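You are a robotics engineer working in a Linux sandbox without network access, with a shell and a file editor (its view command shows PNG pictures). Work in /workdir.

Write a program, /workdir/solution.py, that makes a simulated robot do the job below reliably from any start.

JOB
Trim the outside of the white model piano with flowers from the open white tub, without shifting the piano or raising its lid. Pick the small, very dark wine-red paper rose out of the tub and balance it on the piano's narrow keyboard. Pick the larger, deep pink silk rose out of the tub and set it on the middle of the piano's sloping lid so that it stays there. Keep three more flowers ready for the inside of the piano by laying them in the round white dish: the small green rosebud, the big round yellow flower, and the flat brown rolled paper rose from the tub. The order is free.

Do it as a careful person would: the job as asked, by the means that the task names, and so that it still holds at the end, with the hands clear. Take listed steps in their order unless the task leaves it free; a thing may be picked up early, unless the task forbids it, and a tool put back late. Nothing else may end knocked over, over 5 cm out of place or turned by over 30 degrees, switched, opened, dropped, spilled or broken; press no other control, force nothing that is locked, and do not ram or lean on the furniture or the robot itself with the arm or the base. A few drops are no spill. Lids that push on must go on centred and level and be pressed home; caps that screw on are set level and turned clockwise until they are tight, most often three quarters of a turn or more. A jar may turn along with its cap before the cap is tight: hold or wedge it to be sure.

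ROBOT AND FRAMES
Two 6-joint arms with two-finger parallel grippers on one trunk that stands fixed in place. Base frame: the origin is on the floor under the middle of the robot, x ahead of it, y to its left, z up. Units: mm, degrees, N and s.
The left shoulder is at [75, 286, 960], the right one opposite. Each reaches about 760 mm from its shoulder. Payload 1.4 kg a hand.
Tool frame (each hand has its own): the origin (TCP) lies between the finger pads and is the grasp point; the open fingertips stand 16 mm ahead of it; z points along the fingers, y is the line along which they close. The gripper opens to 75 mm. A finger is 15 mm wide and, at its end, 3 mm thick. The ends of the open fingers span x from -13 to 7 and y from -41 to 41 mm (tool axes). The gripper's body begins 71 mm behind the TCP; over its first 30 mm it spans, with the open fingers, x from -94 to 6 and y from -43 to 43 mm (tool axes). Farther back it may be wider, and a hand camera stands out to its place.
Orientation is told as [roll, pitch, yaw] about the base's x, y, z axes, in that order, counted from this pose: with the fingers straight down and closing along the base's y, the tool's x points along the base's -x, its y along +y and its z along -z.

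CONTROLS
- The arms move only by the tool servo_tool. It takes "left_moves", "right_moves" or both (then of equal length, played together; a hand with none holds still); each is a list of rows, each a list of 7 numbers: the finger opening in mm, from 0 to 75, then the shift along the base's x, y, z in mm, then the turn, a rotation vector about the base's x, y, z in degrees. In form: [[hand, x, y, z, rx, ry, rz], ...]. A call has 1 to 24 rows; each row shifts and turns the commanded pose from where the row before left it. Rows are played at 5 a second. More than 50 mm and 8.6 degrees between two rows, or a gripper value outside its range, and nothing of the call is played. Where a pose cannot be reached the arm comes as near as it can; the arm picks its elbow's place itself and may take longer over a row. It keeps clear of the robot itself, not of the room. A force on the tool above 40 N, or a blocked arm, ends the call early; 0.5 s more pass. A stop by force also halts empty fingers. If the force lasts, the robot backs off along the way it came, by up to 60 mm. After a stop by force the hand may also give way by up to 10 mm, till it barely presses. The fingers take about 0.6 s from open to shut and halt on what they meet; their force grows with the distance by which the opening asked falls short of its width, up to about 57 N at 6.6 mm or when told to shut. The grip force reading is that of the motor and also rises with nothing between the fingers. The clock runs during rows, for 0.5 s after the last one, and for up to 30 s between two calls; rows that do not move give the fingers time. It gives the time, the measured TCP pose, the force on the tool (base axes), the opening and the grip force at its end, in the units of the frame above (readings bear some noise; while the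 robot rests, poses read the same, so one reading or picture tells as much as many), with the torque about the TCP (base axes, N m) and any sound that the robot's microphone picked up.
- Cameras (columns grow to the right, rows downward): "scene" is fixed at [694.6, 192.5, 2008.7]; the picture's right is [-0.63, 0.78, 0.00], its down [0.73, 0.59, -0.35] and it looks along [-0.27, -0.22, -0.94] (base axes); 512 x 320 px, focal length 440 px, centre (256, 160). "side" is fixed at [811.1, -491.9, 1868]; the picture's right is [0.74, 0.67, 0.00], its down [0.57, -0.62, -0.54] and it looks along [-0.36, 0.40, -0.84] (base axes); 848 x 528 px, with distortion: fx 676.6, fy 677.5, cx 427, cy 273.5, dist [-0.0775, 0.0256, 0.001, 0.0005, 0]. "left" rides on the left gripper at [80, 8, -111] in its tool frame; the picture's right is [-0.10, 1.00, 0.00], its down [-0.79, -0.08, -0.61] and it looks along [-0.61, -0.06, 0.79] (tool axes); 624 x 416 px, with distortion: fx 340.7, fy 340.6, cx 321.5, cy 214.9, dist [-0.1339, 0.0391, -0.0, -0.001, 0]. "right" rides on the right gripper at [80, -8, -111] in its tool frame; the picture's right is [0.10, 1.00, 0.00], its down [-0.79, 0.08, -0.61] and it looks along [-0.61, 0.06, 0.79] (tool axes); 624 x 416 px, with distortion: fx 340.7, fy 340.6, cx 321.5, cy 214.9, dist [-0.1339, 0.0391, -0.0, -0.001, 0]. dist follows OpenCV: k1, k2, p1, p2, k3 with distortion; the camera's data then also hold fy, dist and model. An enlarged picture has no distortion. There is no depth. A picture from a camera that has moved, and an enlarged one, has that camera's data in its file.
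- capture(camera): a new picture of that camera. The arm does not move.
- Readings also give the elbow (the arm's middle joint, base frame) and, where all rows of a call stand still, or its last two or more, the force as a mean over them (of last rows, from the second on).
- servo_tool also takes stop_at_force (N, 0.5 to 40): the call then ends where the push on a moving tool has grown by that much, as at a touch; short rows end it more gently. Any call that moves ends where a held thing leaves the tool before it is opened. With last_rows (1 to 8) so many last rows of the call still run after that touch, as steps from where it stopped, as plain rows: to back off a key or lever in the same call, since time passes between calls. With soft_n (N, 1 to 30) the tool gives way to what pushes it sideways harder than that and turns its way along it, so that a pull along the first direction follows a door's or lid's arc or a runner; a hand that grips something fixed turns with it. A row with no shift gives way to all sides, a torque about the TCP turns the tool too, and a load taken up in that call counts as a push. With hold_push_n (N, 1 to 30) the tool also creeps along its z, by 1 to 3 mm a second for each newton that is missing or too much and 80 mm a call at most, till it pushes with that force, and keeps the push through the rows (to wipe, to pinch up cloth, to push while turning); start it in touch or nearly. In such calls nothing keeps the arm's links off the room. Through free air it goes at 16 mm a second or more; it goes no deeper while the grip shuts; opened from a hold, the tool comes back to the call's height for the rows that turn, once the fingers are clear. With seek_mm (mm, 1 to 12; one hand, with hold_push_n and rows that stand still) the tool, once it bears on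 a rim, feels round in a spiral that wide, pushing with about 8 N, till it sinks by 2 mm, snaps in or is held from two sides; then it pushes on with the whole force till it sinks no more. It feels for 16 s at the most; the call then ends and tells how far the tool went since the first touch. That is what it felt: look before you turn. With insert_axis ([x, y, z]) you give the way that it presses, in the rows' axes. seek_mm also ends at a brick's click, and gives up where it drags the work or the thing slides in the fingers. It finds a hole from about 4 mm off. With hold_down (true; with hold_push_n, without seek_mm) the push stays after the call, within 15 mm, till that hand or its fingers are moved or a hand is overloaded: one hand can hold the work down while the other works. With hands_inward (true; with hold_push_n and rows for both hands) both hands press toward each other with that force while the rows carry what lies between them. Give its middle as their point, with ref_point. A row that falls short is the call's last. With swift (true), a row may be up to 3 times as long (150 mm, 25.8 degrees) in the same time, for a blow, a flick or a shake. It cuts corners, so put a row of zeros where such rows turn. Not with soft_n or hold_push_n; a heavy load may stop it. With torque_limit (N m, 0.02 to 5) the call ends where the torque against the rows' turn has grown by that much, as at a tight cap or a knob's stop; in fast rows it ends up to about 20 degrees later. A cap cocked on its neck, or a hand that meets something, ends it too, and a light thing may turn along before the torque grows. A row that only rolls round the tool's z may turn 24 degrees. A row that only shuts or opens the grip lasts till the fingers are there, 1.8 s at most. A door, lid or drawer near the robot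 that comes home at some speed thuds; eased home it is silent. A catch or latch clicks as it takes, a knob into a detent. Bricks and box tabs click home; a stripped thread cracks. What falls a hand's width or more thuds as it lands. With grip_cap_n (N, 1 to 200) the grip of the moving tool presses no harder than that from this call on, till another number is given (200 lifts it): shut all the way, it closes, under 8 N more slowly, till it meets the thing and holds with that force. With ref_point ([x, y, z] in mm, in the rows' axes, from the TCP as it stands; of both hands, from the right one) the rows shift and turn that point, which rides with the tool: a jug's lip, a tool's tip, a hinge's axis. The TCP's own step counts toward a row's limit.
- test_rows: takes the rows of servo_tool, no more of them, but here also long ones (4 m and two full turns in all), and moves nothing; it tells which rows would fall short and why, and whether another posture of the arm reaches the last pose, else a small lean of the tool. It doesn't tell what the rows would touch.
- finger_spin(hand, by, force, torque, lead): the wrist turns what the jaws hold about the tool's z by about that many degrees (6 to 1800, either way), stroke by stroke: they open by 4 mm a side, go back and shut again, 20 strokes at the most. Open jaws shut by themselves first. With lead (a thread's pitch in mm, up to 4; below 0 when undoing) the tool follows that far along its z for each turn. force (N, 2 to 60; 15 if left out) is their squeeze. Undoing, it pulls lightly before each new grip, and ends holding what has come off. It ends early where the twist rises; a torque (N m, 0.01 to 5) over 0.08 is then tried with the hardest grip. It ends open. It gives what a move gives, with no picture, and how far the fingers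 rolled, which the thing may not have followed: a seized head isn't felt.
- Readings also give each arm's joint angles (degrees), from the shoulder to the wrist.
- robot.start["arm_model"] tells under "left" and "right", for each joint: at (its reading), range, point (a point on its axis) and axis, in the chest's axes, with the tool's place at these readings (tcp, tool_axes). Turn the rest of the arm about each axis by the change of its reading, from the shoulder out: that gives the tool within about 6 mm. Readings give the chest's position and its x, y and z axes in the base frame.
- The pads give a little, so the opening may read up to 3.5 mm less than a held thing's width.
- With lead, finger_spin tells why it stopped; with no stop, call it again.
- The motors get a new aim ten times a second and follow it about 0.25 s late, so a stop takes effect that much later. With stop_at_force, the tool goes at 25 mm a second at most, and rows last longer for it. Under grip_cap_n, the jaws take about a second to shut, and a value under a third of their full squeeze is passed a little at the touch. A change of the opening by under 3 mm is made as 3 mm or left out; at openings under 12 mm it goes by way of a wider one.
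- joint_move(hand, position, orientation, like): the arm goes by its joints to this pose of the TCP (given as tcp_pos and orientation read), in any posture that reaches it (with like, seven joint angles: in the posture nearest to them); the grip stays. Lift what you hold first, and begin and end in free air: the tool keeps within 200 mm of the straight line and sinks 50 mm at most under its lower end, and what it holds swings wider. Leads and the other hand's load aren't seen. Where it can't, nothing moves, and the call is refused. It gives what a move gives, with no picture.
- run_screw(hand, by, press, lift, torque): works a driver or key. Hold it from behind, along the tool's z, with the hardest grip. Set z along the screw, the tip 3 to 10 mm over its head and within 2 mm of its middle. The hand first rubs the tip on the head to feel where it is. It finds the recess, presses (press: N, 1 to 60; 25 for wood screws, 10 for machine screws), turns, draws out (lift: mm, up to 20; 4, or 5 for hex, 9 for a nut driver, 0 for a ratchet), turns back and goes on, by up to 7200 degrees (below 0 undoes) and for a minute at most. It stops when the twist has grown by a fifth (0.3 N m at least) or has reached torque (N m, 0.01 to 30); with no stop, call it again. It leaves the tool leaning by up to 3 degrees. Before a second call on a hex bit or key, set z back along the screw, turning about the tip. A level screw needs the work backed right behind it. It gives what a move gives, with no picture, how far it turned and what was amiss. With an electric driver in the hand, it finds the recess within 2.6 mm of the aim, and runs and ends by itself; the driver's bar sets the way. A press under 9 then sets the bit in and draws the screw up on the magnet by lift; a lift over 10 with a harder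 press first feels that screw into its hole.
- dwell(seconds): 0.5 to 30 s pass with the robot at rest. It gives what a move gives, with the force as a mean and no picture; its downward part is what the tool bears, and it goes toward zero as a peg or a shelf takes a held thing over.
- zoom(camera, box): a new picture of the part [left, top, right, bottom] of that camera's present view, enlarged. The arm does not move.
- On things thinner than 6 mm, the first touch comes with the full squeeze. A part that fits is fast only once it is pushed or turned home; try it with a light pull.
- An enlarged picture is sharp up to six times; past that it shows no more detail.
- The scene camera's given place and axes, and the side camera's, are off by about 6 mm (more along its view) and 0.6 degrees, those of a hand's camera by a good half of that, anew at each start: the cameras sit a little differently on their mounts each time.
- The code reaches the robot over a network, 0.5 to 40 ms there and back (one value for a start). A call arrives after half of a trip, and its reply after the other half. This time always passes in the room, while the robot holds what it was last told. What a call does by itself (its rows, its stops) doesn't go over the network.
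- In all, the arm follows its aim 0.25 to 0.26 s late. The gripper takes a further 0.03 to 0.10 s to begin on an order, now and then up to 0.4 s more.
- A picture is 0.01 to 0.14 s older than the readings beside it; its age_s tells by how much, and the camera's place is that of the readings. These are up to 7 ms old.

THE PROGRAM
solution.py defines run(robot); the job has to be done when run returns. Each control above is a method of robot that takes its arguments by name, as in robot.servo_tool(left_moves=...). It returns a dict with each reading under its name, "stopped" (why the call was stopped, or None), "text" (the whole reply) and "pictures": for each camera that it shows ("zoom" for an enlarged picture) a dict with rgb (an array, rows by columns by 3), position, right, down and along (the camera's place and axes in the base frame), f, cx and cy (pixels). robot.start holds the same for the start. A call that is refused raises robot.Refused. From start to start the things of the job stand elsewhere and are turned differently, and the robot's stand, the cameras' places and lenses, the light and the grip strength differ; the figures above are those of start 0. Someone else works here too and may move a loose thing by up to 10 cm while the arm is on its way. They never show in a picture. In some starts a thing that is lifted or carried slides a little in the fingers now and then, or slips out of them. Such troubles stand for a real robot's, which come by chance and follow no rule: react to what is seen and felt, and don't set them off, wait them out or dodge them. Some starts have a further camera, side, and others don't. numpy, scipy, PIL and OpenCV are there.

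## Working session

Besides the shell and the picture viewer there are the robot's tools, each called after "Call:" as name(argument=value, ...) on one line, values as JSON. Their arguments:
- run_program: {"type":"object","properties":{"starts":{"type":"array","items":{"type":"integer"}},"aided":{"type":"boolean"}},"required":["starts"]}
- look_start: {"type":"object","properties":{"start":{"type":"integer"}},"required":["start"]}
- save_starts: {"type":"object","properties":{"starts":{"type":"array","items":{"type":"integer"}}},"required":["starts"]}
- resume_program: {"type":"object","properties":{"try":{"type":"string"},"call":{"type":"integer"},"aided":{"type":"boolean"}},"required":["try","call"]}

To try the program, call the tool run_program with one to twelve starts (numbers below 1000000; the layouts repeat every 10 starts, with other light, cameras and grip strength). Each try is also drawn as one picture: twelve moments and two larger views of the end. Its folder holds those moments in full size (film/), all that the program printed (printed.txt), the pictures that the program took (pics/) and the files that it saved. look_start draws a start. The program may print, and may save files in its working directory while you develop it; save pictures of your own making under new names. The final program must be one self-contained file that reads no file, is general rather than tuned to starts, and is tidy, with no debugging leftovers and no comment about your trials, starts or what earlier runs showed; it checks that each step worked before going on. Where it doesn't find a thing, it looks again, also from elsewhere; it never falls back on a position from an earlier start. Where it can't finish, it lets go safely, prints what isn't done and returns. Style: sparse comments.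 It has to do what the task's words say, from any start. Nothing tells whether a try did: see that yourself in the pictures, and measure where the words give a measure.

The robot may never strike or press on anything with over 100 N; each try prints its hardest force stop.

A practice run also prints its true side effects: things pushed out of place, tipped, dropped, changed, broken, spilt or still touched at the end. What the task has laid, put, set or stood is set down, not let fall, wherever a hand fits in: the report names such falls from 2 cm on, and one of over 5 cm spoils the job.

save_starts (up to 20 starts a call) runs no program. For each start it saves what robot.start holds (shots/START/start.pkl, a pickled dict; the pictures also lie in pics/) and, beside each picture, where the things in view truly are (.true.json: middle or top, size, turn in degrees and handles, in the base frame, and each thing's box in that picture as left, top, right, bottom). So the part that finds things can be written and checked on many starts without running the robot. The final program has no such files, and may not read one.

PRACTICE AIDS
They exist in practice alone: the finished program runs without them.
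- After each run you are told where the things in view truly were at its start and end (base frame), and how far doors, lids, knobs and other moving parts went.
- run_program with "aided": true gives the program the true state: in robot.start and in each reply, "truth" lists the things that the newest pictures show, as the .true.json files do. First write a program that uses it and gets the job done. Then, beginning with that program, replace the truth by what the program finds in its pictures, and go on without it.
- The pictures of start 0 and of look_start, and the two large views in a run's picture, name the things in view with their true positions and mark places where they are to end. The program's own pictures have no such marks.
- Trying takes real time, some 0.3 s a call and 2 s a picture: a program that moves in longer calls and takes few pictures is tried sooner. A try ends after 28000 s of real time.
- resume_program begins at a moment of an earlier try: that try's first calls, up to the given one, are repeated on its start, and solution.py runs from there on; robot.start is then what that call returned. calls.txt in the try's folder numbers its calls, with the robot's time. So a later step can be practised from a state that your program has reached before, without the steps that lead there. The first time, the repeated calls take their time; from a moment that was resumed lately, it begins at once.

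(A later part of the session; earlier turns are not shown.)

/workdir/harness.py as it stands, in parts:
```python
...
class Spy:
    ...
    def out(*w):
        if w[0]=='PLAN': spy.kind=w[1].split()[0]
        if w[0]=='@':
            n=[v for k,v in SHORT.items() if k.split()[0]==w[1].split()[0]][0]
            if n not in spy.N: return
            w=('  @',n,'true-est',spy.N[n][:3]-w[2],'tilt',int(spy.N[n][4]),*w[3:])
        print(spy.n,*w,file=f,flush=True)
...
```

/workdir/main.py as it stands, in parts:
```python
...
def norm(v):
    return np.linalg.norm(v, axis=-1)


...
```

```bash
cd /workdir && for f in ex20.py ex21.py ex22.py ex23.py ex24.py ex25.py ex26.py ex27.py; do echo "== $f"; cat $f; done; for r in runs/12[0-9]_* runs/13[0-9]_*; do echo "== $r"; head -c 1500 $r/printed.txt; done
```

```text
== ex20.py
import numpy as np,time
def run(robot):
    V=eval(open('/workdir/variants.txt').read());h=V['hand']
    def mv(rows,cap=None,e=0.): return robot.servo_tool(**{h+'_moves':[[float(x),0,0,e,0,0,0] for x in rows]},**({'grip_cap_n':cap} if cap else {}))
    t=0
    for name,cap,e,seq in V['seqs']:
        out=[];t=mv([60],200)['clock']
        for op in seq:
            e=-e
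            r=mv(op if isinstance(op,list) else [op],cap,e);d=robot.dwell(seconds=0.6);o,p=r[h+'_opening'],d[h+'_opening']
            out.append(f"{op}>{o}"+(f"/{p}" if abs(p-o)>0.3 else '')+f"({r['clock']-t:.1f})");t=d['clock']
        print(name,*out)
== ex21.py
import numpy as np,time
import ex20
def run(robot):
    h='right'
    def mv(rows,cap=None,e=0.): return robot.servo_tool(**{h+'_moves':[[float(x),0,0,e,0,0,0] for x in rows]},**({'grip_cap_n':cap} if cap else {}))
    def tr(r): return [(x['name'][:4],x['centre'],x['yaw'],x.get('tilt')) for x in r['truth'] if 'wine' in x['name'] or 'flower tub' in x['name']]
    r=robot.dwell(seconds=0.5);print(r[h+'_tcp_pos'],r[h+'_orientation'],r[h+'_opening'],tr(r));t=r['clock']
    for i in range(5):
        r=mv([0]*3,1.0);print(round(r['clock']-t,1),r[h+'_opening'],r[h+'_gripper_force'],r['stopped'],tr(r));t=r['clock']
    mv([42],200)
    ex20.run(robot)
== ex22.py
import numpy as np,time
def run(robot):
    V=eval(open('/workdir/variants.txt').read());h=V['hand'];rng=np.random.default_rng()
    def mv(rows,cap=None,sh=(0,0,0)): return robot.servo_tool(**{h+'_moves':[[float(x),*map(float,sh),0,0,0] for x in rows]},**({'grip_cap_n':cap} if cap else {}))
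    def wine(r):
        w=[x for x in r['truth'] if 'wine' in x['name']]
        return w[0] if w else None
    time.sleep(rng.uniform(0,.1));r=robot.dwell(seconds=0.5);w0=wine(r);p0=np.array(r[h+'_tcp_pos'])
    for seq in V['seqs']:
        out=[]
        r=mv([V['open']],200)
        for _ in range(3):
            w=wine(r)
            if not w or not w0: break
            e=p0+np.subtract(w['centre'],w0['centre'])*[1,1,0]-r[h+'_tcp_pos']
            if np.linalg.norm(e)<1.8: break
            r=mv([V['open']],None,e)
        for op,cap in seq:
            r=mv([op],cap);o=r[h+'_opening'];s=f"{op}>{o}{'!' if r['stopped'] else ''}"
            if op<V['felt']:
                R=[robot.dwell(seconds=0.5) for _ in range(4)];r=R[-1];F=np.mean([x[h+'_gripper_force'] for x in R])
                s+=(f"/{r[h+'_opening']}" if abs(r[h+'_opening']-o)>.3 else '')+f":{F:.1f}"
                if op==seq[-1][0]: s+=f"(W{r[h+'_opening']+F/.65:.1f}"+(f" t{wine(r)['tilt']}" if wine(r) else '')+")"
                out.append(s)
        print(f'c{cap}',*out,end=' | ')
        o=round(r[h+'_opening']);mv(range(o+3,V['open']+1,3))
== ex23.py
import numpy as np,time
def run(robot):
    V=eval(open('/workdir/variants.txt').read());h=V['hand'];rng=np.random.default_rng();e=[1.]
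    def mv(rows,cap=None,sh=(0,0,0),other=0,**k):
        e[0]*=-1
        return robot.servo_tool(**{h+'_moves':[[float(x),*map(float,sh),0,0,0] for x in rows]},**({'left_moves':[[60.,0,0,other*e[0],0,0,0]]*len(rows)} if other else {}),**({'grip_cap_n':cap} if cap else {}),**k)
    def wine(r):
        w=[x for x in r['truth'] if 'wine' in x['name']]
        return w[0] if w else None
    time.sleep(rng.uniform(0,.1));r=robot.dwell(seconds=0.5);w0=wine(r);p0=np.array(r[h+'_tcp_pos']);low=0
    for mode,cap,start,op in V['seqs']:
        r=mv([start+6],200)
        for _ in range(3):
            w=wine(r)
            if not w or not w0: break
            d=p0+np.subtract(w['centre'],w0['centre'])*[1,1,0]-r[h+'_tcp_pos']
            if np.linalg.norm(d)<1.8: break
            r=mv([start+6],None,d)
        mv([start+3]);a=mv([start]);a=robot.dwell(seconds=0.5)
        if mode=='still': r=mv([op],cap)
        if mode=='other': r=mv([op],cap,other=5)
        if mode=='self': r=robot.servo_tool(**{h+'_moves':[[float(start),0,0,1.2,0,0,0],[float(op),0,0,-1.2,0,0,0]]},grip_cap_n=cap)
        if mode=='three': r=mv([op]*3,cap)
        o=r[h+'_opening'];s=f"{mode[:2]}{cap} {a[h+'_opening']}-{op}>{o}{'!' if r['stopped'] else ''}({r['clock']-a['clock']:.1f})"
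        R=[robot.dwell(seconds=0.5) for _ in range(5)];r=R[-1];F=np.mean([x[h+'_gripper_force'] for x in R[1:]]);W=r[h+'_opening']+F/.65
        s+=(f"/{r[h+'_opening']}" if abs(r[h+'_opening']-o)>.3 else '')+f":{F:.1f} W{W:.1f}"+(f" t{wine(r)['tilt']}" if wine(r) and wine(r)['tilt']>3 else '')
        print(s,end=' | ')
        o=round(r[h+'_opening']);mv([o+4,o+7],200)
        low=low+1 if W<V['intact'] else 0
        if low==2: print('BROKEN');break
== ex24.py
def run(robot):
    h='right'
    def show(r): print(r['clock'],r[h+'_tcp_pos'],r[h+'_opening'],r[h+'_gripper_force'],[(x['centre'],x['yaw'],x.get('tilt')) for x in r.get('truth',[]) if 'wine' in x['name']],r.get('stopped'))
    for i in range(4): show(robot.dwell(seconds=0.5))
== ex25.py
import numpy as np
from scipy.spatial.transform import Rotation
def run(robot):
    h='right';np.set_printoptions(precision=1,suppress=True)
    def show(r):
        R=Rotation.from_euler('xyz',r[h+'_orientation'],degrees=True).as_matrix()@np.diag([-1,1,-1])
        print(r['clock'],r[h+'_tcp_pos'],r[h+'_opening'],r[h+'_gripper_force'],[(np.subtract(x['centre'],r[h+'_tcp_pos'])@R,x['yaw'],x.get('tilt')) for x in r.get('truth',[]) if 'wine' in x['name']],r.get('stopped'))
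        return r
    show(robot.dwell(seconds=4))
    rows=[[0,-170/7,38/7,0,0,0,-12/7]]*7+[[0,0,0,-15,0,0,0]]+[[0,0,0,20,0,0,0]]*2+[[0,40/4,60/4,0,0,0,-3]]*4
    back=[[0,*(-np.array(r[1:])).tolist()] for r in rows[::-1]]
    for k in range(3):
        for rr in (rows,back):
            if show(robot.servo_tool(right_moves=rr+[[0]*7]*2))['stopped']: return
== ex26.py
import numpy as np,time
def run(robot):
    V=eval(open('/workdir/variants.txt').read());h=V['hand'];rng=np.random.default_rng()
    def mv(rows,cap=None,sh=(0,0,0)): return robot.servo_tool(**{h+'_moves':[[float(x),*map(float,sh),0,0,0] for x in rows]},**({'grip_cap_n':cap} if cap else {}))
    def wine(r):
        w=[x for x in r['truth'] if 'wine' in x['name']]
        return w[0] if w else None
    def feel(n):
        R=[robot.dwell(seconds=0.5) for _ in range(n)];return R[-1],R[-1][h+'_opening'],np.mean([x[h+'_gripper_force'] for x in R[1:]])
    time.sleep(rng.uniform(0,.1));r=robot.dwell(seconds=0.5);w0=wine(r);p0=np.array(r[h+'_tcp_pos']);low=0;n=0
    for start,firm in V['seqs']:
        r=mv([start+6],200)
        for _ in range(3):
            w=wine(r)
            if not w or not w0: break
            d=p0+np.subtract(w['centre'],w0['centre'])*[1,1,0]-r[h+'_tcp_pos']
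            if np.linalg.norm(d)<1.8: break
            r=mv([start+6],None,d)
        mv([start]);r,o,F=feel(2);out=[]
        for k in range(9):
            a=o;r=mv([round(a)-3],1.0);e=r[h+'_opening'];st='!' if r['stopped'] else '';r,o,F=feel(4);n+=F>.4
            out.append(f"{a:.0f}>{str(e)+'/' if abs(e-o)>.5 else ''}{o}{st}:{F:.1f}")
            if F>firm: break
            mv([round(o)+3],1.0);r,o,_=feel(2)
        W=o+F/.65
        mv([0,0,0],1.0);r,o2,F2=feel(3)
        print(*out,f'W{W:.1f}',f'HOLD {o2}:{F2:.1f}' if abs(o2-o)>.5 else '',f"t{wine(r)['tilt']}" if wine(r) and wine(r)['tilt']>3 else '',end='| ')
        o=round(o2);mv([o+3,o+6],1.0)
        low=low+1 if W<V['intact'] else 0
        if low==2: print('BROKEN');break
    print('contacts',n)
== ex27.py
def run(robot):
    r=robot.test_rows(right_moves=[[30,0,0,0,0,0,0]]);print({k:str(v)[:300] for k,v in r.items() if k!='truth'})
    r=robot.capture(camera='right');print({k:str(v)[:300] for k,v in r.items() if k not in('truth','pictures')})
    r=robot.dwell(seconds=0.5);print(list(r))
    print([x for x in r['truth'] if 'wine' in x['name']])
== runs/120_start124
plain3 45>44.9(0.9) 42>41.8(1.2) 39>38.9(1.2) 36>36.0(1.2) 33>32.8(1.2) 30>29.9(1.2) 27>27.0(1.2) 24>23.8(1.2) 21>20.9(1.2) 18>18.0(1.2) 21>20.9(1.2) 24>23.8(1.3) 27>27.0(1.2) 24>23.8(1.2) 27>27.0(1.2) 24>23.8(1.2) 27>27.0(1.2) 24>23.8(1.2) 27>27.0(1.2) 24>23.8(1.2) 27>27.0(1.2) 24>23.8(1.2)
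plain3.3 45>44.9(1.0) 41.7>41.8(1.3) 38.4>38.9(1.3) 35.1>34.8(1.3) 31.8>31.9(1.3) 28.5>29.0(1.3) 25.2>24.9(1.3) 21.9>22.0(1.3) 18.6>18.8(1.3) 21.9>22.0(1.3) 25.2>24.9(1.3) 21.9>22.0(1.3) 25.2>24.9(1.3) 21.9>22.0(0.8) 25.2>24.9(0.8) 21.9>22.0(1.3)
plain4 45>44.9(1.0) 41>40.9(0.8) 37>36.8(1.3) 33>32.8(0.8) 29>29.0(1.3) 25>24.9(0.8) 21>20.9(1.3) 17>16.8(1.3) 21>20.9(0.8) 25>24.9(0.9) 21>20.9(1.3) 25>24.9(0.9) 21>20.9(1.2) 25>24.9(0.9) 21>20.9(1.2)
plain2 45>44.9(1.0) 43>41.8(1.3) 41>41.8(0.8) 39>38.9(1.3) 37>36.0(1.3) 35>36.0(0.8) 33>32.8(1.2) 31>29.9(1.3) 29>29.9(0.7) 27>27.0(1.2) 25>23.8(1.2) 23>23.8(0.7)
plain1 45>44.9(1.0) 44>44.9(0.8) 43>41.8(1.3) 42>41.8(0.7) 41>41.8(0.7) 40>38.9(1.2) 39>38.9(0.7) 38>38.9(0.7) 37>36.0(0.7) 36>36.0(0.7) 35>36.0(0.8) 34>32.8(0.8)
plain6 45>44.9(0.9) 39>38.9(0.7) 33>32.8(0.7) 27>27.0(1.0) 21>20.9(1.0) 27>27.0(1.0) 21>20.9(1.0) 27>27.0(1.0) 21>20.9(0.9) 27>27.0(0.9) 21>20.9(0.9)
cap3 45>43.8(1.6) 42>40.0(1.3) 39>38.9(1.3) 36>36.0(1.3) 33>31.9(1.3) 30>27.8(1.3) 27>27.8/24.6(1.4) 24>23.8(1.3) 21>19.7(1.3) 18>16.8(0.7) 21>20.6(0.9) 24>23.8(1.2) 27>26.7(1.2) 24>22.6(1.2) 27>26.7(0.9) 24>22.6(1.2) 27>26.7(0.9) 24>22.6(0.7)
cap3.3 45>44.7(1.5) 41.7>41.8(1.3) 38.== runs/121_start124
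[583.2, -67.6, 790.5] [-7.4, -46.2, 61.7] 43.2 [('flow', [530.0, -100.0, 789.0], -90.0, 0)]
2.6 22.9 2.2 None [('flow', [530.0, -100.0, 789.0], -90.0, 0)]
1.2 22.9 2.6 None [('flow', [530.0, -100.0, 789.0], -90.0, 0)]
1.1 22.9 2.8 None [('flow', [530.0, -100.0, 789.0], -90.0, 0)]
1.2 22.9 2.5 None [('flow', [530.0, -100.0, 789.0], -90.0, 0)]
1.1 22.9 2.6 None [('flow', [530.0, -100.0, 789.0], -90.0, 0)]
cap7 45>43.8(1.6) 42>42.9(1.3) 39>38.9(0.8) 36>34.8(0.8) 33>33.9(1.3) 30>29.9(1.3) 27>25.8(1.3) 24>22.9(1.3) 21>22.0(1.3) 24>24.9(1.3) 27>27.8(0.8) 24>23.8(1.3) 27>27.0(1.3) 23>22.9(1.3) 27>27.0(1.0) 22>20.9(0.9)
cap8 45>43.8(2.1) 42>40.9(1.3) 39>37.7(0.8) 36>34.8(1.3) 33>31.9(1.3) 30>28.7(1.3) 27>25.8(1.3) 24>22.9(1.3) 21>19.7(0.8) 24>23.8(1.0) 27>26.7(1.3) 24>22.9(1.3) 27>26.7(0.9) 23>22.9(1.3) 27>26.7(0.9) 22>22.9(0.9)
cap12 45>44.7(1.4) 42>41.8(0.8) 39>38.9(1.3) 36>35.7(1.3) 33>32.8(1.3) 30>29.9(1.3) 27>26.7(1.3) 24>23.8(0.7) 21>20.9(1.3) 24>23.8(1.3) 27>26.7(1.2) 24>23.8(1.3) 27>26.7(1.2) 23>23.8(1.3) 27>26.7(1.3) 22>20.9(1.5)
cap20 45>44.7(1.6) 42>41.8(1.3) 39>38.9(0.8) 36>35.7(0.8) 33>32.8(1.3) 30>29.9(1.3) 27>26.7(1.3) 24>23.8(1.3) 21>20.9(1.3) 24>23.8(1.3) 27>26.7(1.3) 24>23.8(1.3) 27>26.7(1.3) 23>22.9(1.3) 27>26.7(1.0) 22>20.9(1.5)
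cap1 45>44.7(1.4) 27>26.7(1.6) 24>22.9(1.3) 30>29.9(1.0) 24>22.9(1.0) 30>29.9(1.0) 25>22.9/25.8(0.9) 30>30.2(0.9) 26>24.1/27.3(0.9) 30>29.9(0.9) 27>26.1(0.7) 30>29.9(0.8) 28>26.1(1.3) 31>31.0(0.8) 28>27.0(0.8) 32>31.9(0.8) 26>24.9(1.0) 33>== runs/122_start31
c12 27>26.6!:0.6(W27.5 t0) | c12 26>24.9!:1.6(W27.3 t0) | c12 28>27.9:0.6 25>23.8!:2.0(W26.9 t2) | c12 27>26.6!:0.8 24>23.9:1.8(W26.7 t1) | c12 27>25.6!:1.3(W27.5 t1) | c12 26>25.1!:1.4(W27.2 t1) | c12 28>28.3:0.5 25>23.9!:1.8(W26.7 t2) | c12 27>25.1/26.8:0.3 24>23.9!:1.4(W26.1 t3) | c12 28>27.0:0.4 25>24.1!:1.4(W26.2 t2) | c12 27>27.7:0.1 24>23.6!:1.8(W26.3 t2) | c12 26>25.1/24.5:1.1 23>22.0:2.6(W26.2 t2) | c12 26>25.6:0.7 23>23.0!:1.9(W25.8 t3) | c12 28>28.9:0.1 25>23.9:1.3 22>21.7!:3.0(W26.3 t1) | c12 28>28.3:0.0 25>23.6!:1.9 22>21.3!:3.7(W27.0 t2) | c12 28>27.4:0.4 25>24.5!:1.3(W26.5 t2) | c12 27>26.8:0.3 24>22.4!:2.4 21>20.3!:4.4(W27.1 t3) | c12 28>29.4:0.1 25>24.3!:1.3(W26.3 t2) | c12 27>27.6:0.3 24>22.8!:1.9 21>20.5!:4.2(W27.1 t2) | c12 28>27.4:0.3 25>24.5!:1.1(W26.2 t2) | c12 26>24.3:0.9 23>23.0:0.2 20>20.1:1.6(W22.6 t8) | c12 28>29.4:0.0 25>26.4:0.1(W26.5 t1) | c12 28>28.9:0.0 25>25.8:0.0 22>19.4!/21.9:5.3 19>19.2:1.7(W21.7 t21) | c12 28>28.3:0.1 25>25.5:0.1(W25.6 t20) | == runs/123_start31
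c200 27>26.6!:0.5(W27.3 t2) | c200 26>27.2/25.8:1.1(W27.5 t0) | c200 28>27.7:0.5 25>23.4:2.3(W26.8 t1) | c200 27>26.2:0.8 24>22.8:2.8(W27.1 t1) | c200 27>27.0:0.3(W27.5 t1) | c200 26>24.5!:1.5(W26.7 t1) | c200 28>27.4:0.2 25>23.0/25.1:2.0(W28.1 t2) | c200 27>27.0:0.1 24>23.9:0.4(W24.5 t1) | c200 28>27.0:0.1 25>23.9:0.3(W24.4 t0) | c200 27>27.0:0.1 24>23.9:0.1(W24.0 t17) | c200 28>27.0:0.1 25>23.9:0.1(W24.0 t22) | c200 27>27.0:0.0 24>23.9:0.1(W24.0 t21) | c200 28>27.0:0.1 25>23.9:0.0(W23.9 t20) | c200 27>27.4:0.0 24>24.3:0.1(W24.4 t20) | c200 28>27.6:0.0 25>24.5:0.1(W24.7 t20) | c200 27>26.6:0.2 24>23.6:0.1(W23.7 t20) | c200 28>27.2:0.1 25>24.1:0.1(W24.2 t20) | c200 27>27.2:0.1 24>24.1:0.1(W24.2 t20) | == runs/124_start31
ot200 29.4-27>26.6!(1.0):1.0 W28.1 | se200 29.6-27>26.8!(1.2):0.6 W27.6 | ot200 28.7-26>24.1(0.8)/26.4:3.6 W32.0 | se200 29.4-26>27.2(1.5)/25.3:0.6 W26.2 | ot200 29.1-26>27.0(1.2)/25.8:9.2 W40.0 t11 | se200 28.9-26>26.0(1.0):0.5 W26.7 | ot200 29.1-26>26.0(1.3):0.1 W26.2 | se200 29.1-26>26.0(1.4):0.8 W27.2 | ot200 27.2-25>24.1!(1.0):0.8 W25.5 | se200 27.9-25>23.6(0.9):0.8 W24.6 | BROKEN
== runs/125_start127
clock: 382.4
left_tcp_pos: [231.6, 444.2, 1000.6]
left_orientation: [-2.7, 1.9, 31.1]
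left_ft_force: [-0.2, -0.2, -0.2]
left_mean force: [-0.27, 0.01, -0.39]
left_moment: [0.0, -0.01, 0.01]
left_opening: 58.3
left_gripper_force: 0.0
left_joint angles: [-40.1, 1.2, 0.0, 99.1, 82.0, 87.7, -9.0]
left_elbow: [80.0, 315.9, 1224.2]
right_tcp_pos: [475.9, 93.0, 843.1]
right_orientation: [0.5, -45.0, 32.8]
right_ft_force: [-1.2, -0.1, 1.3]
right_mean force: [-0.67, -0.86, 1.7]
right_moment: [-0.02, 0.02, -0.02]
right_opening: 40.6
right_gripper_force: 0.0
right_joint angles: [45.1, 44.6, 0.0, 83.3, 7.
[475.9, 93.0, 843.0] [0.5, -45.0, 32.8] 40.6 0.1 [([481.0, 96.0, 831.0], -9.0, 145, [27.0, 33.0, 23.0])] None
[475.8, 92.9, 842.9] [0.4, -44.9, 32.8] 40.6 0.1 [([481.0, 96.0, 831.0], -9.0, 145, [27.0, 33.0, 23.0])] None
[475.8, 92.9, 842.9] [0.4, -44.9, 32.8] 40.6 0.1 [([481.0, 96.0, 831.0], -9.0, 145, [27.0, 33.0, 23.0])] None
== runs/126_start127
clock: 315.3
left_tcp_pos: [231.5, 444.2, 1000.5]
left_orientation: [-2.7, 2.0, 31.1]
left_ft_force: [-0.5, -0.5, -0.4]
left_mean force: [-0.35, 0.03, -0.63]
left_moment: [0.0, -0.01, 0.01]
left_opening: 58.3
left_gripper_force: 0.0
left_joint angles: [-40.1, 1.2, 0.0, 99.2, 82.0, 87.6, -9.0]
left_elbow: [80.0, 315.9, 1224.2]
right_tcp_pos: [466.6, 87.6, 878.5]
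right_orientation: [0.3, -44.9, 33.0]
right_ft_force: [0.5, 1.5, 1.6]
right_mean force: [-2.43, -3.8, -0.9]
right_moment: [-0.05, 0.04, -0.01]
right_opening: 10.8
right_gripper_force: 0.0
right_joint angles: [45.4, 39.4, 0.0, 83.7, 12.7
[466.4, 87.8, 878.5] [0.3, -44.9, 33.1] 0.0 33.8 [([441.0, 67.0, 769.0], -19.0, 155, [27.0, 33.0, 23.0])] None
[466.4, 87.8, 878.5] [0.3, -44.9, 33.1] 0.0 33.2 [([441.0, 67.0, 769.0], -19.0, 155, [27.0, 33.0, 23.0])] None
[466.4, 87.8, 878.5] [0.3, -44.9, 33.1] 0.0 33.5 [([441.0, 67.0, 769.0], -19.0, 155, [27.0, 33.0, 23.0])] None
== runs/127_start127
312.3 [583.7, -26.8, 855.1] 23.2 1.4 [(array([1.4, 0.3, 5.8]), -90.0, 1)] None
313.3 [583.8, -26.8, 855.3] 23.2 1.7 [(array([1.5, 0.4, 5.9]), -90.0, 1)] None
314.4 [583.8, -26.7, 855.4] 23.2 1.6 [(array([1.7, 0.4, 5.9]), -90.0, 1)] None
315.4 [565.7, -26.4, 861.3] 23.2 2.3 [(array([ 2. , -1.2,  5.5]), -89.0, 1)] None
316.3 [545.5, -24.8, 861.3] 23.2 2.0 [(array([ 2.1, -0.3,  5.4]), -89.0, 1)] None
317.2 [525.3, -21.6, 862.3] 23.2 1.6 [(array([ 2.1, -0.6,  5.4]), -89.0, 1)] None
318.1 [504.0, -19.6, 862.8] 23.2 1.6 [(array([ 1. , -0.3,  5.7]), -89.0, 1)] None
319.0 [486.5, -18.4, 863.3] 23.2 1.9 [(array([ 1. , -0. ,  5.1]), -89.0, 1)] None
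320.0 [478.9, 2.0, 867.7] 23.2 1.8 [(array([ 1.3, -0.7,  5.3]), -89.0, 1)] None
320.9 [475.4, 25.2, 869.1] 23.2 1.2 [(array([ 1.2, -0.4,  4.6]), -89.0, 1)] None
321.8 [471.9, 48.6, 871.7] 23.2 2.2 [(array([ 1.1, -0.5,  5.5]), -89.0, 1)] None
322.7 [473.7, 44.3, 870.4] 23.2 1.4 [(array([0.9, 2.3, 6.7]), -89.0, 1)] None
323.6 [472.7, 47.9, 871.5] 23.2 2.0 [(array([ 1.1, -0.8,  5.3]), -89.0, 1)] None
324.6 [474.0, 44.4, 870.1] 23.2 1.5 [(array([0.9, 2.5, 6.3]), -89.0, 1)] None
325.5 [474.7, 48.3, 872.6] 23.2 1.6 [(array([ 1.4, -1. ,  5.1]), -89.0, 1)] None
326.4 [474.6, 44.6, 869.9] 23.2 1.8 [(array([0.7, 2. , 6.2]), -89.0, 1)] None
327.3 [473.6, 47.7, 871.1] 23.2 1.8 [(array([ 1.4, -0.8,  5.9]), -89.0, 1)] None
328.2 [474.8, 44.6, 869.8] 23.2 1.7 [(array([0.7, 2.2, 6.1]), -89.0, 1)] None
329.1 [472.4, 46.6, 868.9] 23.2 1.4 [(array([ 1.7, -1.4,== runs/128_start127
Traceback (most recent call last):
  File "/workdir/harness.py", line 46, in run
    try: main.run(spy)
         ~~~~~~~~^^^^^
  File "/workdir/main.py", line 1436, in run
    job = Job(robot)
  File "/workdir/harness.py", line 42, in hook
    def hook(j,r): jobs.append(j);init(j,r)
                                  ~~~~^^^^^
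  File "/workdir/main.py", line 1361, in __init__
    self.survey = Survey(robot)
                  ~~~~~~^^^^^^^
  File "/workdir/main.py", line 1078, in __init__
    self.arms = {hand: Arm(robot, hand, self.calibration) for hand in HANDS}
                       ~~~^^^^^^^^^^^^^^^^^^^^^^^^^^^^^^^
  File "/workdir/main.py", line 424, in __init__
    self.mount = self.read.inverse() @ View.of(robot.start["pictures"][hand]).pose
                                               ~~~~~~~~~~~~~~~~~~~~~~~^^^^^^
KeyError: 'right'

During handling of the above exception, another exception occurred:

Traceback (most recent call last):
  File "/workdir/harness.py", line 52, in run
    j=jobs[0].survey;pickle.dump(dict(cal=j.calibration.__dict__,mount={h:a.mount for h,a in j.arms.items()}),open('job.pkl','wb'))
      ^^^^^^^^^^^^^^
AttributeError: 'Job' object has no attribute 'survey'
== runs/130_start127
model
all five flowers are in place
== runs/131_start127
373.4 [271.2, -292.9, 994.9] 0.0 0.1 [([420.0, 6.0, 770.0], 168.0, 141)] None
374.4 [271.2, -292.9, 994.9] 0.0 0.0 [([420.0, 6.0, 770.0], 168.0, 141)] None
375.5 [271.3, -292.9, 995.0] 0.0 0.0 [([420.0, 6.0, 770.0], 168.0, 141)] None
376.5 [271.3, -293.0, 995.0] 0.0 0.1 [([420.0, 6.0, 770.0], 168.0, 141)] None
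== runs/132_start127
379.1 [283.1, -290.0, 968.4] 0.0 0.1 [([420.0, 6.0, 770.0], 168.0, 141)] None
380.1 [283.1, -290.0, 968.4] 0.0 0.1 [([420.0, 6.0, 770.0], 168.0, 141)] None
381.1 [283.0, -290.0, 968.3] 0.0 0.1 [([420.0, 6.0, 770.0], 168.0, 141)] None
382.1 [283.0, -290.0, 968.3] 0.0 0.0 [([420.0, 6.0, 770.0], 168.0, 141)] None
== runs/133_start127
315.8 [583.7, -26.5, 855.7] 23.2 2.0 [(array([2. , 0.2, 6. ]), -90.0, 1)] None
319.5 [454.8, 70.6, 897.8] 23.2 1.6 [(array([ 1.8, -0.6,  6.5]), -113.0, 1)] None
323.2 [585.8, -26.5, 873.5] 23.2 1.7 [(array([0.7, 0.9, 5.7]), -90.0, 1)] None
327.0 [455.6, 69.8, 897.1] 19.8 3.6 [(array([ 3.4, -0.9,  8.2]), -109.0, 11)] None
330.7 [584.2, -25.4, 874.7] 19.8 3.8 [(array([1.9, 1.7, 7.6]), -86.0, 11)] None
334.4 [453.7, 70.8, 897.4] 19.8 3.0 [(array([ 3.6, -0.9,  8.3]), -109.0, 11)] None
338.1 [586.7, -25.2, 875.2] 19.8 3.5 [(array([1.5, 1.2, 7.4]), -85.0, 10)] None
== runs/134_start31
31>26.6:0.6 30>25.8:0.7 29>24.7!:1.5 28>23.4!:2.9 W27.9  | 30>26.2:0.7 29>25.5!:1.5 29>25.6!:0.9 29>24.3:1.8 W27.1  | 31>26.8:0.5 30>25.8:0.9 29>19.4/26.2!:0.3 29>25.5!:1.0 29>25.5:0.4 28>24.7!:1.0 28>25.3:0.5 28>25.3:0.8 28>25.5:0.9 W30.8 HOLD 21.3:3.2 | 30>26.4:0.4 29>25.5:0.4 29>25.8!:0.1 29>24.9:0.5 28>25.1!:0.5 28>24.1!:0.7 27>23.4!:1.3 26>22.8!:1.4 26>21.5!:2.7 W25.7  | 29>25.3:0.3 28>24.3:1.0 27>24.1:0.4 27>24.1!:0.4 27>23.4!:0.9 26>22.4!:1.3 24>23.0:0.8 26>23.6!:0.7 28>24.5:0.4 W28.3 HOLD 23.8:1.0 | 30>25.6:0.0 29>24.9:0.7 28>23.9:0.6 27>23.2:1.2 26>22.4!:1.2 24>18.4/21.7!:1.0 25>20.3!:2.3 W23.8  t9| 31>26.6:0.0 30>26.6:0.1 30>26.6:0.1 30>26.6:0.0 30>26.6:0.0 30>26.6:0.1 30>25.6:0.2 29>24.7:0.5 28>23.8:0.8 W28.0 HOLD 20.3:2.9 | 30>26.0:0.0 29>25.3:0.3 28>24.1:0.5 27>24.3:0.6 27>23.6!:0.6 28>23.6:0.7 27>23.8!:0.8 27>23.9!:0.3 27>23.9!:0.4 W27.6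 HOLD 23.2:0.7 | 29>25.1:0.3 28>25.1:0.5 28>25.3:0.4 28>24.3:0.2 27>23.4!:0.7 26>22.6!:1.3 26>21.9:1.7 W24.5  | 30>25.8:0.3 29>25.8:0.5 29>24.9:0.6 28>23.9:0.7 27>23.2!:0.9 26>22.4!:1.3 26>23.4:0.4 26>22.4:0.3 26>22.4:0.8 W26.7 HOLD 21.7:0.6 t7| 29>24.9:0.6 28>23.9:0.5 27>23.9!:0.6 27>24.1!:0.5 27>23.4:0.6 26>23.4:0.7 26>23.6:0.3 26>23.6/23.0:0.2 26>22.0:0.6 W26.0 HOLD 16.3:4.8 t11| 30>25.8:0.1 29>25.8:0.0 29>24.9:0.1 28>24.9:0.1 28>23.8:0.5 27>23.9:0.3 27>23.0:0.6 26>22.2:1.1 25>21.5!:1.0 W27.0 HOLD 21.7:1.3 | contacts 65
== runs/135_start31
{'stopped': 'None', 'text': 'every row is in reach', 'every row is in reach': '', 'pictures': '{}'}
{'stopped': 'None', 'text': 'taken', 'taken': ''}
['stopped', 'text', 'clock', 'left_tcp_pos', 'left_orientation', 'left_ft_force', 'left_mean force', 'left_moment', 'left_opening', 'left_gripper_force', 'left_joint angles', 'left_elbow', 'right_tcp_pos', 'right_orientation', 'right_ft_force', 'right_mean force', 'right_moment', 'right_opening', 'right_gripper_force', 'right_joint angles', 'right_elbow', 'chest position', 'chest axes', 'truth', 'pictures']
[{'name': 'wine-red paper rose', 'centre': [534.0, -74.0, 775.0], 'size': [27.0, 33.0, 23.0], 'yaw': -90.0, 'tilt': 0, 'foot_top_z': [763.0, 786.0]}]
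== runs/136_start31
29.4 0.9 24.3 1.9 stopped in row 1 (right hand): the held thing left the tool; the commanded pose is now the measured one 3.0 24.3 1.8 20
28.7 1.3 27.0 0.1 None 2.9 25.6 0.8 22
28.7 0.9 23.6 2.1 stopped in row 1 (right hand): the held thing left the tool; the commanded pose is now the measured one 2.9 23.6 1.9 24
28.7 1.0 25.6 0.4 stopped in row 1 (right hand): the held thing left the tool; the commanded pose is now the measured one 3.0 25.6 0.9 25
```

```bash
cd /workdir && cat > ex29.py <<'E'
import numpy as np,time
def run(robot):
    V=eval(open('/workdir/variants.txt').read());h=V['hand'];rng=np.random.default_rng()
    def mv(rows,cap=None,sh=(0,0,0)): return robot.servo_tool(**{h+'_moves':[[float(x),*map(float,sh),0,0,0] for x in rows]},**({'grip_cap_n':cap} if cap else {}))
    def wine(r):
        w=[x for x in r['truth'] if 'wine' in x['name']]
        return w[0] if w else None
    def feel(n):
        R=[robot.dwell(seconds=0.5) for _ in range(n)];O=[x[h+'_opening'] for x in R];return R[-1],O,np.mean([x[h+'_gripper_force'] for x in R[1:]])
    time.sleep(rng.uniform(0,.1));r=robot.dwell(seconds=0.5);w0=wine(r);p0=np.array(r[h+'_tcp_pos']);n=0
    for start in V['starts']:
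        r=mv([start+6],200)
        for _ in range(3):
            w=wine(r)
            if not w or not w0: break
            d=p0+np.subtract(w['centre'],w0['centre'])*[1,1,0]-r[h+'_tcp_pos']
            if np.linalg.norm(d)<1.8: break
            r=mv([start+6],None,d)
        mv([start]);sent=start;out=[]
        for k in range(5):
            t=r['clock']
            r=mv([sent-V['ask']]);sent-=3;e=r[h+'_opening'];st='!' if r['stopped'] else '';r,O,F=feel(4);o=O[-1];n+=F>.4
            out.append(f"{sent:.1f}>{o}{st}"+(f"{[e]+O}" if np.ptp([e]+O)>.5 else '')+f":{F:.1f}")
            if F>V['firm']: break
        print(*out,f'W{o+F/.65:.1f}',f"t{wine(r)['tilt']}" if wine(r) and wine(r)['tilt']>3 else '',end='| ')
        mv([o+3.5,o+7])
    print('contacts',n)
E
echo "dict(hand='right',ask=1.6,firm=1.3,starts=[32,31,30,32.5,31.5,30.5]*2)" > variants.txt
cat > solution.py <<'E'
import sys
sys.path.insert(0,'/workdir')
from ex29 import run
E
cat stub.py
```

```text
import sys; sys.path.insert(0,'/workdir')
from harness import run
```

Call:
resume_program(try="118_start31", call=208, aided=true)

```text
start 31: the program ran to its end; ended at 586 s after 310 calls; force stops 0; side effects: spare flower broken; picture: runs/137_start31/film.png
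truly, at the start (base frame, mm): wine-red paper rose middle [534.0, -74.0, 775.0], turned -90.0 degrees; piano keyboard top [433.0, 47.0, 821.0], turned -60.0 degrees; pink silk rose middle [460.0, -100.0, 778.0], turned -90.0 degrees; piano lid top top [542.0, 135.0, 873.0], turned -60.0 degrees; green rosebud middle [316.0, -2.0, 773.0], turned 45.0 degrees; trinket dish middle [280.0, -111.0, 772.0], turned -118.0 degrees; yellow ranunculus middle [304.0, 116.0, 775.0], turned 32.0 degrees; rolled paper rose middle [534.0, -127.0, 771.0], turned -90.0 degrees; tall support block middle [470.0, 68.0, 853.0], turned -60.0 degrees; piano lid middle [514.0, 113.0, 873.0], turned to 11.9 degrees (shut 12.0, open 96.0); model piano middle [520.0, 100.0, 808.0], turned -60.0 degrees; black tub lid middle [330.0, 260.0, 762.0], turned -90.0 degrees; flower tub middle [480.0, -100.0, 789.0], turned -90.0 degrees; tall support block middle [575.0, 129.0, 853.0], turned -60.0 degrees; glass mixing mat middle [563.0, 318.0, 762.0], turned -90.0 degrees
truly, at the end (base frame, mm): wine-red paper rose middle [546.0, -76.0, 773.0], turned -120.0 degrees; piano keyboard top [433.0, 47.0, 821.0], turned -60.0 degrees; pink silk rose middle [534.0, 132.0, 887.0], turned -63.0 degrees; piano lid top top [542.0, 135.0, 873.0], turned -60.0 degrees; green rosebud middle [257.0, -105.0, 781.0], turned -20.0 degrees; trinket dish middle [280.0, -111.0, 772.0], turned -118.0 degrees; yellow ranunculus middle [292.0, -99.0, 783.0], turned 11.0 degrees; rolled paper rose middle [279.0, -131.0, 776.0], turned -92.0 degrees; flower tub middle [479.0, -100.0, 789.0], turned -90.0 degrees; model piano middle [520.0, 100.0, 808.0], turned -60.0 degrees; piano lid middle [514.0, 113.0,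 873.0], turned to 11.9 degrees (shut 12.0, open 96.0); tall support block middle [575.0, 129.0, 853.0], turned -60.0 degrees; art brush middle [770.0, -56.0, 765.0], turned 0.0 degrees; large wooden heart middle [709.0, 90.0, 761.0], turned -85.0 degrees; art brush middle [770.0, -28.0, 765.0], turned 0.0 degrees; art brush middle [770.0, 0.0, 765.0], turned 0.0 degrees
truly, parts that move: piano lid turns from 12 (shut) to 96 (open) degrees: 11.9 at the start, 11.9 to 11.9 on the way, 11.9 at the end
29.0>29.4:0.0 26.0>26.8:0.9 23.0>24.3!:0.5 20.0>20.7[19.2, 20.9, 20.7, 20.7, 20.7]:1.8 W23.4 t20| 28.0>30.8:0.0 25.0>26.8:0.1 22.0>23.9[24.5, 23.2, 23.8, 23.9, 23.9]:0.3 19.0>20.5:0.5 16.0>15.6!:5.5 W24.1 t20| 27.0>30.2:0.1 24.0>25.3:0.0 21.0>22.2:0.1 18.0>18.2!:1.9 W21.1 t20| 29.5>32.1:0.1 26.5>28.1:0.0 23.5>25.3:0.1 20.5>22.2:0.0 17.5>19.0!:0.3 W19.5 t26| 28.5>31.0:0.0 25.5>27.0:0.1 22.5>23.2[24.5, 23.2, 23.2, 23.2, 23.2]:1.7 W25.9 t22| 27.5>30.0:0.1 24.5>26.0:0.1 21.5>21.9!:1.8 W24.6 t61| 29.0>31.9:0.1 26.0>27.0:0.0 23.0>23.9!:0.6 20.0>19.8:3.6 W25.3 t60| 28.0>30.6:0.0 25.0>26.4:0.1 22.0>22.4!:1.4 W24.6 t61| 27.0>27.4:0.1 24.0>24.5:0.6 21.0>22.2:0.4 18.0>19.4!:0.1 15.0>15.0!:2.4 W18.7 t85| 29.5>29.8:0.1 26.5>26.8:0.1 23.5>23.8:0.1 20.5>20.7:0.1 17.5>18.2:0.5 W19.0 t65| 28.5>31.2:0.1 25.5>27.2:0.1 22.5>24.1:0.1 19.5>21.1:0.1 16.5>18.2!:0.0 W18.3 t78| 27.5>30.2:0.1 24.5>26.2:0.0 21.5>23.4:0.0 18.5>20.3:0.1 15.5>16.0!:2.3 W19.5 t69| contacts 16
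```

```bash
cd /workdir && cat > ex30.py <<'E'
import numpy as np,time
def run(robot):
    V=eval(open('/workdir/variants.txt').read());h=V['hand'];rng=np.random.default_rng()
    def mv(rows,cap=None,sh=(0,0,0)): return robot.servo_tool(**{h+'_moves':[[float(x),*map(float,sh),0,0,0] for x in rows]},**({'grip_cap_n':cap} if cap else {}))
    def wine(r):
        w=[x for x in r['truth'] if 'wine' in x['name']]
        return w[0] if w else None
    def feel(n):
        R=[robot.dwell(seconds=0.5) for _ in range(n)];O=[x[h+'_opening'] for x in R];return R[-1],O,np.mean([x[h+'_gripper_force'] for x in R[1:]])
    time.sleep(rng.uniform(0,.1));r=robot.dwell(seconds=0.5);n=0
    for start in V['starts']:
        r=mv([start+4],200)
        r=mv([start]);s0='!' if r['stopped'] else '';r,A,F0=feel(3)
        r=mv([A[-1]-V['ask']]);e=r[h+'_opening'];st='!' if r['stopped'] else '';r,O,F=feel(5);o=O[-1];n+=F>.4
        print(f"{start}={A[-1]}{s0}"+(f":{F0:.1f}" if F0>.25 else '')+f">{o}{st}"+(f"{[e]+O}" if np.ptp([e]+O)>.5 else '')+f":{F:.1f}",f'W{o+F/.65:.1f}',f"t{wine(r)['tilt']}" if wine(r) and wine(r)['tilt']>3 else '',end='| ')
        mv([o+3.5])
    print('contacts',n)
E
echo "dict(hand='right',ask=1.8,starts=[31,30,29.5,29,28.5,28,28,28.5,29,28.5,28,27.5,28,28.5,28,27.5])" > variants.txt
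sed -i 's/ex29/ex30/' solution.py
```

```text
(no output)
```

Call:
resume_program(try="118_start31", call=208, aided=true)

```text
start 31: the program ran to its end; ended at 471 s after 193 calls; force stops 0; side effects: spare flower is still touched; picture: runs/138_start31/film.png
truly, at the start (base frame, mm): wine-red paper rose middle [534.0, -74.0, 775.0], turned -90.0 degrees; piano keyboard top [433.0, 47.0, 821.0], turned -60.0 degrees; pink silk rose middle [460.0, -100.0, 778.0], turned -90.0 degrees; piano lid top top [542.0, 135.0, 873.0], turned -60.0 degrees; green rosebud middle [316.0, -2.0, 773.0], turned 45.0 degrees; trinket dish middle [280.0, -111.0, 772.0], turned -118.0 degrees; yellow ranunculus middle [304.0, 116.0, 775.0], turned 32.0 degrees; rolled paper rose middle [534.0, -127.0, 771.0], turned -90.0 degrees; tall support block middle [470.0, 68.0, 853.0], turned -60.0 degrees; piano lid middle [514.0, 113.0, 873.0], turned to 11.9 degrees (shut 12.0, open 96.0); model piano middle [520.0, 100.0, 808.0], turned -60.0 degrees; black tub lid middle [330.0, 260.0, 762.0], turned -90.0 degrees; flower tub middle [480.0, -100.0, 789.0], turned -90.0 degrees; tall support block middle [575.0, 129.0, 853.0], turned -60.0 degrees; glass mixing mat middle [563.0, 318.0, 762.0], turned -90.0 degrees
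truly, at the end (base frame, mm): wine-red paper rose middle [538.0, -70.0, 775.0], turned -91.0 degrees; piano keyboard top [433.0, 47.0, 821.0], turned -60.0 degrees; pink silk rose middle [534.0, 132.0, 887.0], turned -63.0 degrees; piano lid top top [542.0, 135.0, 873.0], turned -60.0 degrees; green rosebud middle [257.0, -105.0, 781.0], turned -20.0 degrees; trinket dish middle [280.0, -111.0, 772.0], turned -118.0 degrees; yellow ranunculus middle [292.0, -99.0, 783.0], turned 11.0 degrees; rolled paper rose middle [279.0, -131.0, 776.0], turned -92.0 degrees; flower tub middle [481.0, -100.0, 789.0], turned -90.0 degrees; model piano middle [520.0, 100.0, 808.0], turned -60.0 degrees; piano lid middle [514.0, 113.0, 873.0], turned to 11.9 degrees (shut 12.0, open 96.0); tall support block middle [575.0, 129.0, 853.0], turned -60.0 degrees; large wooden heart middle [709.0, 90.0, 761.0], turned -85.0 degrees; art brush middle [770.0, -56.0, 765.0], turned 0.0 degrees; art brush middle [770.0, -28.0, 765.0], turned 0.0 degrees; art brush middle [770.0, 0.0, 765.0], turned 0.0 degrees
truly, parts that move: piano lid turns from 12 (shut) to 96 (open) degrees: 11.9 at the start, 11.9 to 11.9 on the way, 11.9 at the end
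31=30.6>30.6:0.1 W30.7 | 30=29.4>26.6:0.9 W28.0 | 29.5=29.6>26.8:0.7 W27.9 | 29=28.9:0.8>26.0:1.1 W27.6 | 28.5=28.1>25.5:1.2 W27.4 | 28=27.2:0.5>24.5:1.9 W27.3 | 28=27.7!:0.6>25.1:1.4 W27.2 | 28.5=28.1>25.5!:1.4 W27.6 | 29=29.4>29.4:0.1 W29.5 | 28.5=28.5:0.6>25.6!:0.8 W26.9 | 28=27.9:0.5>25.1!:1.3 W27.1 | 27.5=27.4:0.7>24.5:1.9 W27.3 | 28=27.7:0.7>25.1!:1.6 W27.5 | 28.5=28.1:0.3>25.5:1.5 W27.8 | 28=29.1>29.1:0.0 W29.1 | 27.5=27.2!:0.4>24.5:1.6 W26.9 | contacts 13
```

```bash
cd /workdir && cat > ex31.py <<'E'
import numpy as np,time
def run(robot):
    V=eval(open('/workdir/variants.txt').read());h=V['hand'];rng=np.random.default_rng()
    def mv(rows,cap=None,sh=(0,0,0)): return robot.servo_tool(**{h+'_moves':[[float(x),*map(float,sh),0,0,0] for x in rows]},**({'grip_cap_n':cap} if cap else {}))
    def wine(r):
        w=[x for x in r['truth'] if 'wine' in x['name']]
        return w[0] if w else None
    def feel(n):
        R=[robot.dwell(seconds=0.5) for _ in range(n)];O=[x[h+'_opening'] for x in R];return R[-1],O,np.mean([x[h+'_gripper_force'] for x in R[1:]])
    time.sleep(rng.uniform(0,.1));r=robot.dwell(seconds=0.5);w0=wine(r);p0=np.array(r[h+'_tcp_pos']);n=0;low=0
    for start in V['starts']:
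        r=mv([start+5],200)
        for _ in range(3):
            w=wine(r)
            if not w or not w0: break
            d=p0+np.subtract(w['centre'],w0['centre'])*[1,1,0]-r[h+'_tcp_pos']
            if np.linalg.norm(d)<2.5: break
            r=mv([start+5],None,d)
        mv([start]);r,O,F=feel(2);out=[]
        for k in range(5):
            a=O[-1]
            for ask in np.arange(V['ask'],2.8,0.2):
                r=mv([a-ask]);e=r[h+'_opening'];st='!' if r['stopped'] else '';r,O,F=feel(2)
                if O[-1]<a-1: break
            O1=O;r,O,F=feel(4);o=O[-1];O=[e]+O1+O
            if F>.25 or abs(a-o-2.85)>.5: out.append(f"{a}-{ask:.1f}>{o}{st}"+(f"{O}" if np.ptp(O)>.5 else '')+f":{F:.1f}")
            if F>V['firm']: break
        W=o+F/.65
        print(*out,f'W{W:.1f}',f"t{wine(r)['tilt']}" if wine(r) and wine(r)['tilt']>3 else '',end='| ')
        mv([o+3.5]);low=low+1 if W<V['intact'] else 0
        if low==2: print('BROKEN?');break
E
echo "dict(hand='right',ask=1.5,firm=1.25,intact=25,starts=[32,31,30,32.5,31.5,30.5]*3)" > variants.txt
sed -i 's/ex30/ex31/' solution.py
```

```text
(no output)
```

Call:
resume_program(try="118_start31", call=208, aided=true)

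```text
start 31: the program ran to its end; ended at 469 s after 194 calls; force stops 0; side effects: spare flower broken; spare flower is still touched; picture: runs/139_start31/film.png
truly, at the start (base frame, mm): wine-red paper rose middle [534.0, -74.0, 775.0], turned -90.0 degrees; piano keyboard top [433.0, 47.0, 821.0], turned -60.0 degrees; pink silk rose middle [460.0, -100.0, 778.0], turned -90.0 degrees; piano lid top top [542.0, 135.0, 873.0], turned -60.0 degrees; green rosebud middle [316.0, -2.0, 773.0], turned 45.0 degrees; trinket dish middle [280.0, -111.0, 772.0], turned -118.0 degrees; yellow ranunculus middle [304.0, 116.0, 775.0], turned 32.0 degrees; rolled paper rose middle [534.0, -127.0, 771.0], turned -90.0 degrees; tall support block middle [470.0, 68.0, 853.0], turned -60.0 degrees; piano lid middle [514.0, 113.0, 873.0], turned to 11.9 degrees (shut 12.0, open 96.0); model piano middle [520.0, 100.0, 808.0], turned -60.0 degrees; black tub lid middle [330.0, 260.0, 762.0], turned -90.0 degrees; flower tub middle [480.0, -100.0, 789.0], turned -90.0 degrees; tall support block middle [575.0, 129.0, 853.0], turned -60.0 degrees; glass mixing mat middle [563.0, 318.0, 762.0], turned -90.0 degrees
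truly, at the end (base frame, mm): wine-red paper rose middle [538.0, -72.0, 775.0], turned -87.0 degrees; piano keyboard top [433.0, 47.0, 821.0], turned -60.0 degrees; pink silk rose middle [534.0, 132.0, 887.0], turned -63.0 degrees; piano lid top top [542.0, 135.0, 873.0], turned -60.0 degrees; green rosebud middle [257.0, -105.0, 781.0], turned -20.0 degrees; trinket dish middle [280.0, -111.0, 772.0], turned -118.0 degrees; yellow ranunculus middle [292.0, -99.0, 783.0], turned 11.0 degrees; rolled paper rose middle [279.0, -131.0, 776.0], turned -92.0 degrees; flower tub middle [480.0, -100.0, 789.0], turned -90.0 degrees; model piano middle [520.0, 100.0, 808.0], turned -60.0 degrees; piano lid middle [514.0, 113.0, 873.0], turned to 11.9 degrees (shut 12.0, open 96.0); tall support block middle [575.0, 129.0, 853.0], turned -60.0 degrees; large wooden heart middle [709.0, 90.0, 761.0], turned -85.0 degrees; art brush middle [770.0, -56.0, 765.0], turned 0.0 degrees; art brush middle [770.0, -28.0, 765.0], turned 0.0 degrees; art brush middle [770.0, 0.0, 765.0], turned 0.0 degrees
truly, parts that move: piano lid turns from 12 (shut) to 96 (open) degrees: 11.9 at the start, 11.9 to 11.9 on the way, 11.9 at the end
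29.4-1.9>26.6:0.6 26.6-1.5>23.9!:1.8 W26.7 | 31.2-1.9>28.3:0.3 28.3-1.5>25.5:1.1 25.5-1.5>23.2:2.8 W27.6 | 30.6-2.3>27.6:0.3 27.6-1.5>24.9:1.2 24.9-1.5>23.8:0.3 23.8-1.5>22.6:0.4 22.6-1.5>19.9:1.0 W21.4 t20| 23.9-1.9>21.1:0.7 21.1-1.5>19.4[17.1, 13.7, 18.8, 19.4, 19.4, 19.4, 19.4]:0.4 W20.0 t32| BROKEN?
```

```bash
cd /workdir && cat > ex32.py <<'E'
import numpy as np,time
def run(robot):
    V=eval(open('/workdir/variants.txt').read());h=V['hand'];rng=np.random.default_rng()
    def mv(rows,cap=None,sh=(0,0,0)): return robot.servo_tool(**{h+'_moves':[[float(x),*map(float,sh),0,0,0] for x in rows]},**({'grip_cap_n':cap} if cap else {}))
    def wine(r):
        w=[x for x in r['truth'] if 'wine' in x['name']]
        return w[0] if w else None
    def feel(n):
        R=[robot.dwell(seconds=0.5) for _ in range(n)];O=[x[h+'_opening'] for x in R];return R[-1],O,[x[h+'_gripper_force'] for x in R]
    time.sleep(rng.uniform(0,.1));r=robot.dwell(seconds=0.5);w0=wine(r);p0=np.array(r[h+'_tcp_pos']);n=0;low=0;raw=[]
    for start in V['starts']:
        r=mv([start+5],200)
        for _ in range(3):
            w=wine(r)
            if not w or not w0: break
            d=p0+np.subtract(w['centre'],w0['centre'])*[1,1,0]-r[h+'_tcp_pos']
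            if np.linalg.norm(d)<2.5: break
            r=mv([start+5],None,d)
        mv([start]);r,O,F=feel(1);out=[]
        for k in range(12):
            a=O[-1]
            for ask in np.arange(V['ask'],2.8,0.2):
                r=mv([a-ask]);e=r[h+'_opening'];st='!' if r['stopped'] else '';r,O,F=feel(1)
                if O[-1]<a-1: break
            O1=O;r,O,Fs=feel(5);o=O[-1];O=[e]+O1+O;F=np.mean(Fs);raw.append((a,ask,O,Fs,st))
            odd=abs(a-o-2.85)>.5 or np.ptp(O)>.5
            if F>.2 or odd: out.append((f"{a}-{ask:.1f}>{O}" if odd else f"{o}")+f"{st}:{F:.1f}");n+=1
            if F>V['firm']: break
            if F>V['free']:
                mv([o+max(F/.65,0.5)+2.9]);r,O,_=feel(1)
        W=o+F/.65
        print(*out,f"t{wine(r)['tilt']}" if wine(r) and wine(r)['tilt']>3 else '',end='| ')
        mv([o+3.5]);low=low+1 if W<V['intact'] else 0
        if low==2: print('BROKEN?');break
    print('contacts',n);open('raw.txt','w').write(repr(raw))
E
echo "dict(hand='right',ask=1.5,free=0.33,firm=1.2,intact=25,starts=[32,31,30,32.5,31.5,30.5]*4)" > variants.txt
sed -i 's/ex31/ex32/' solution.py
```

```text
(no output)
```

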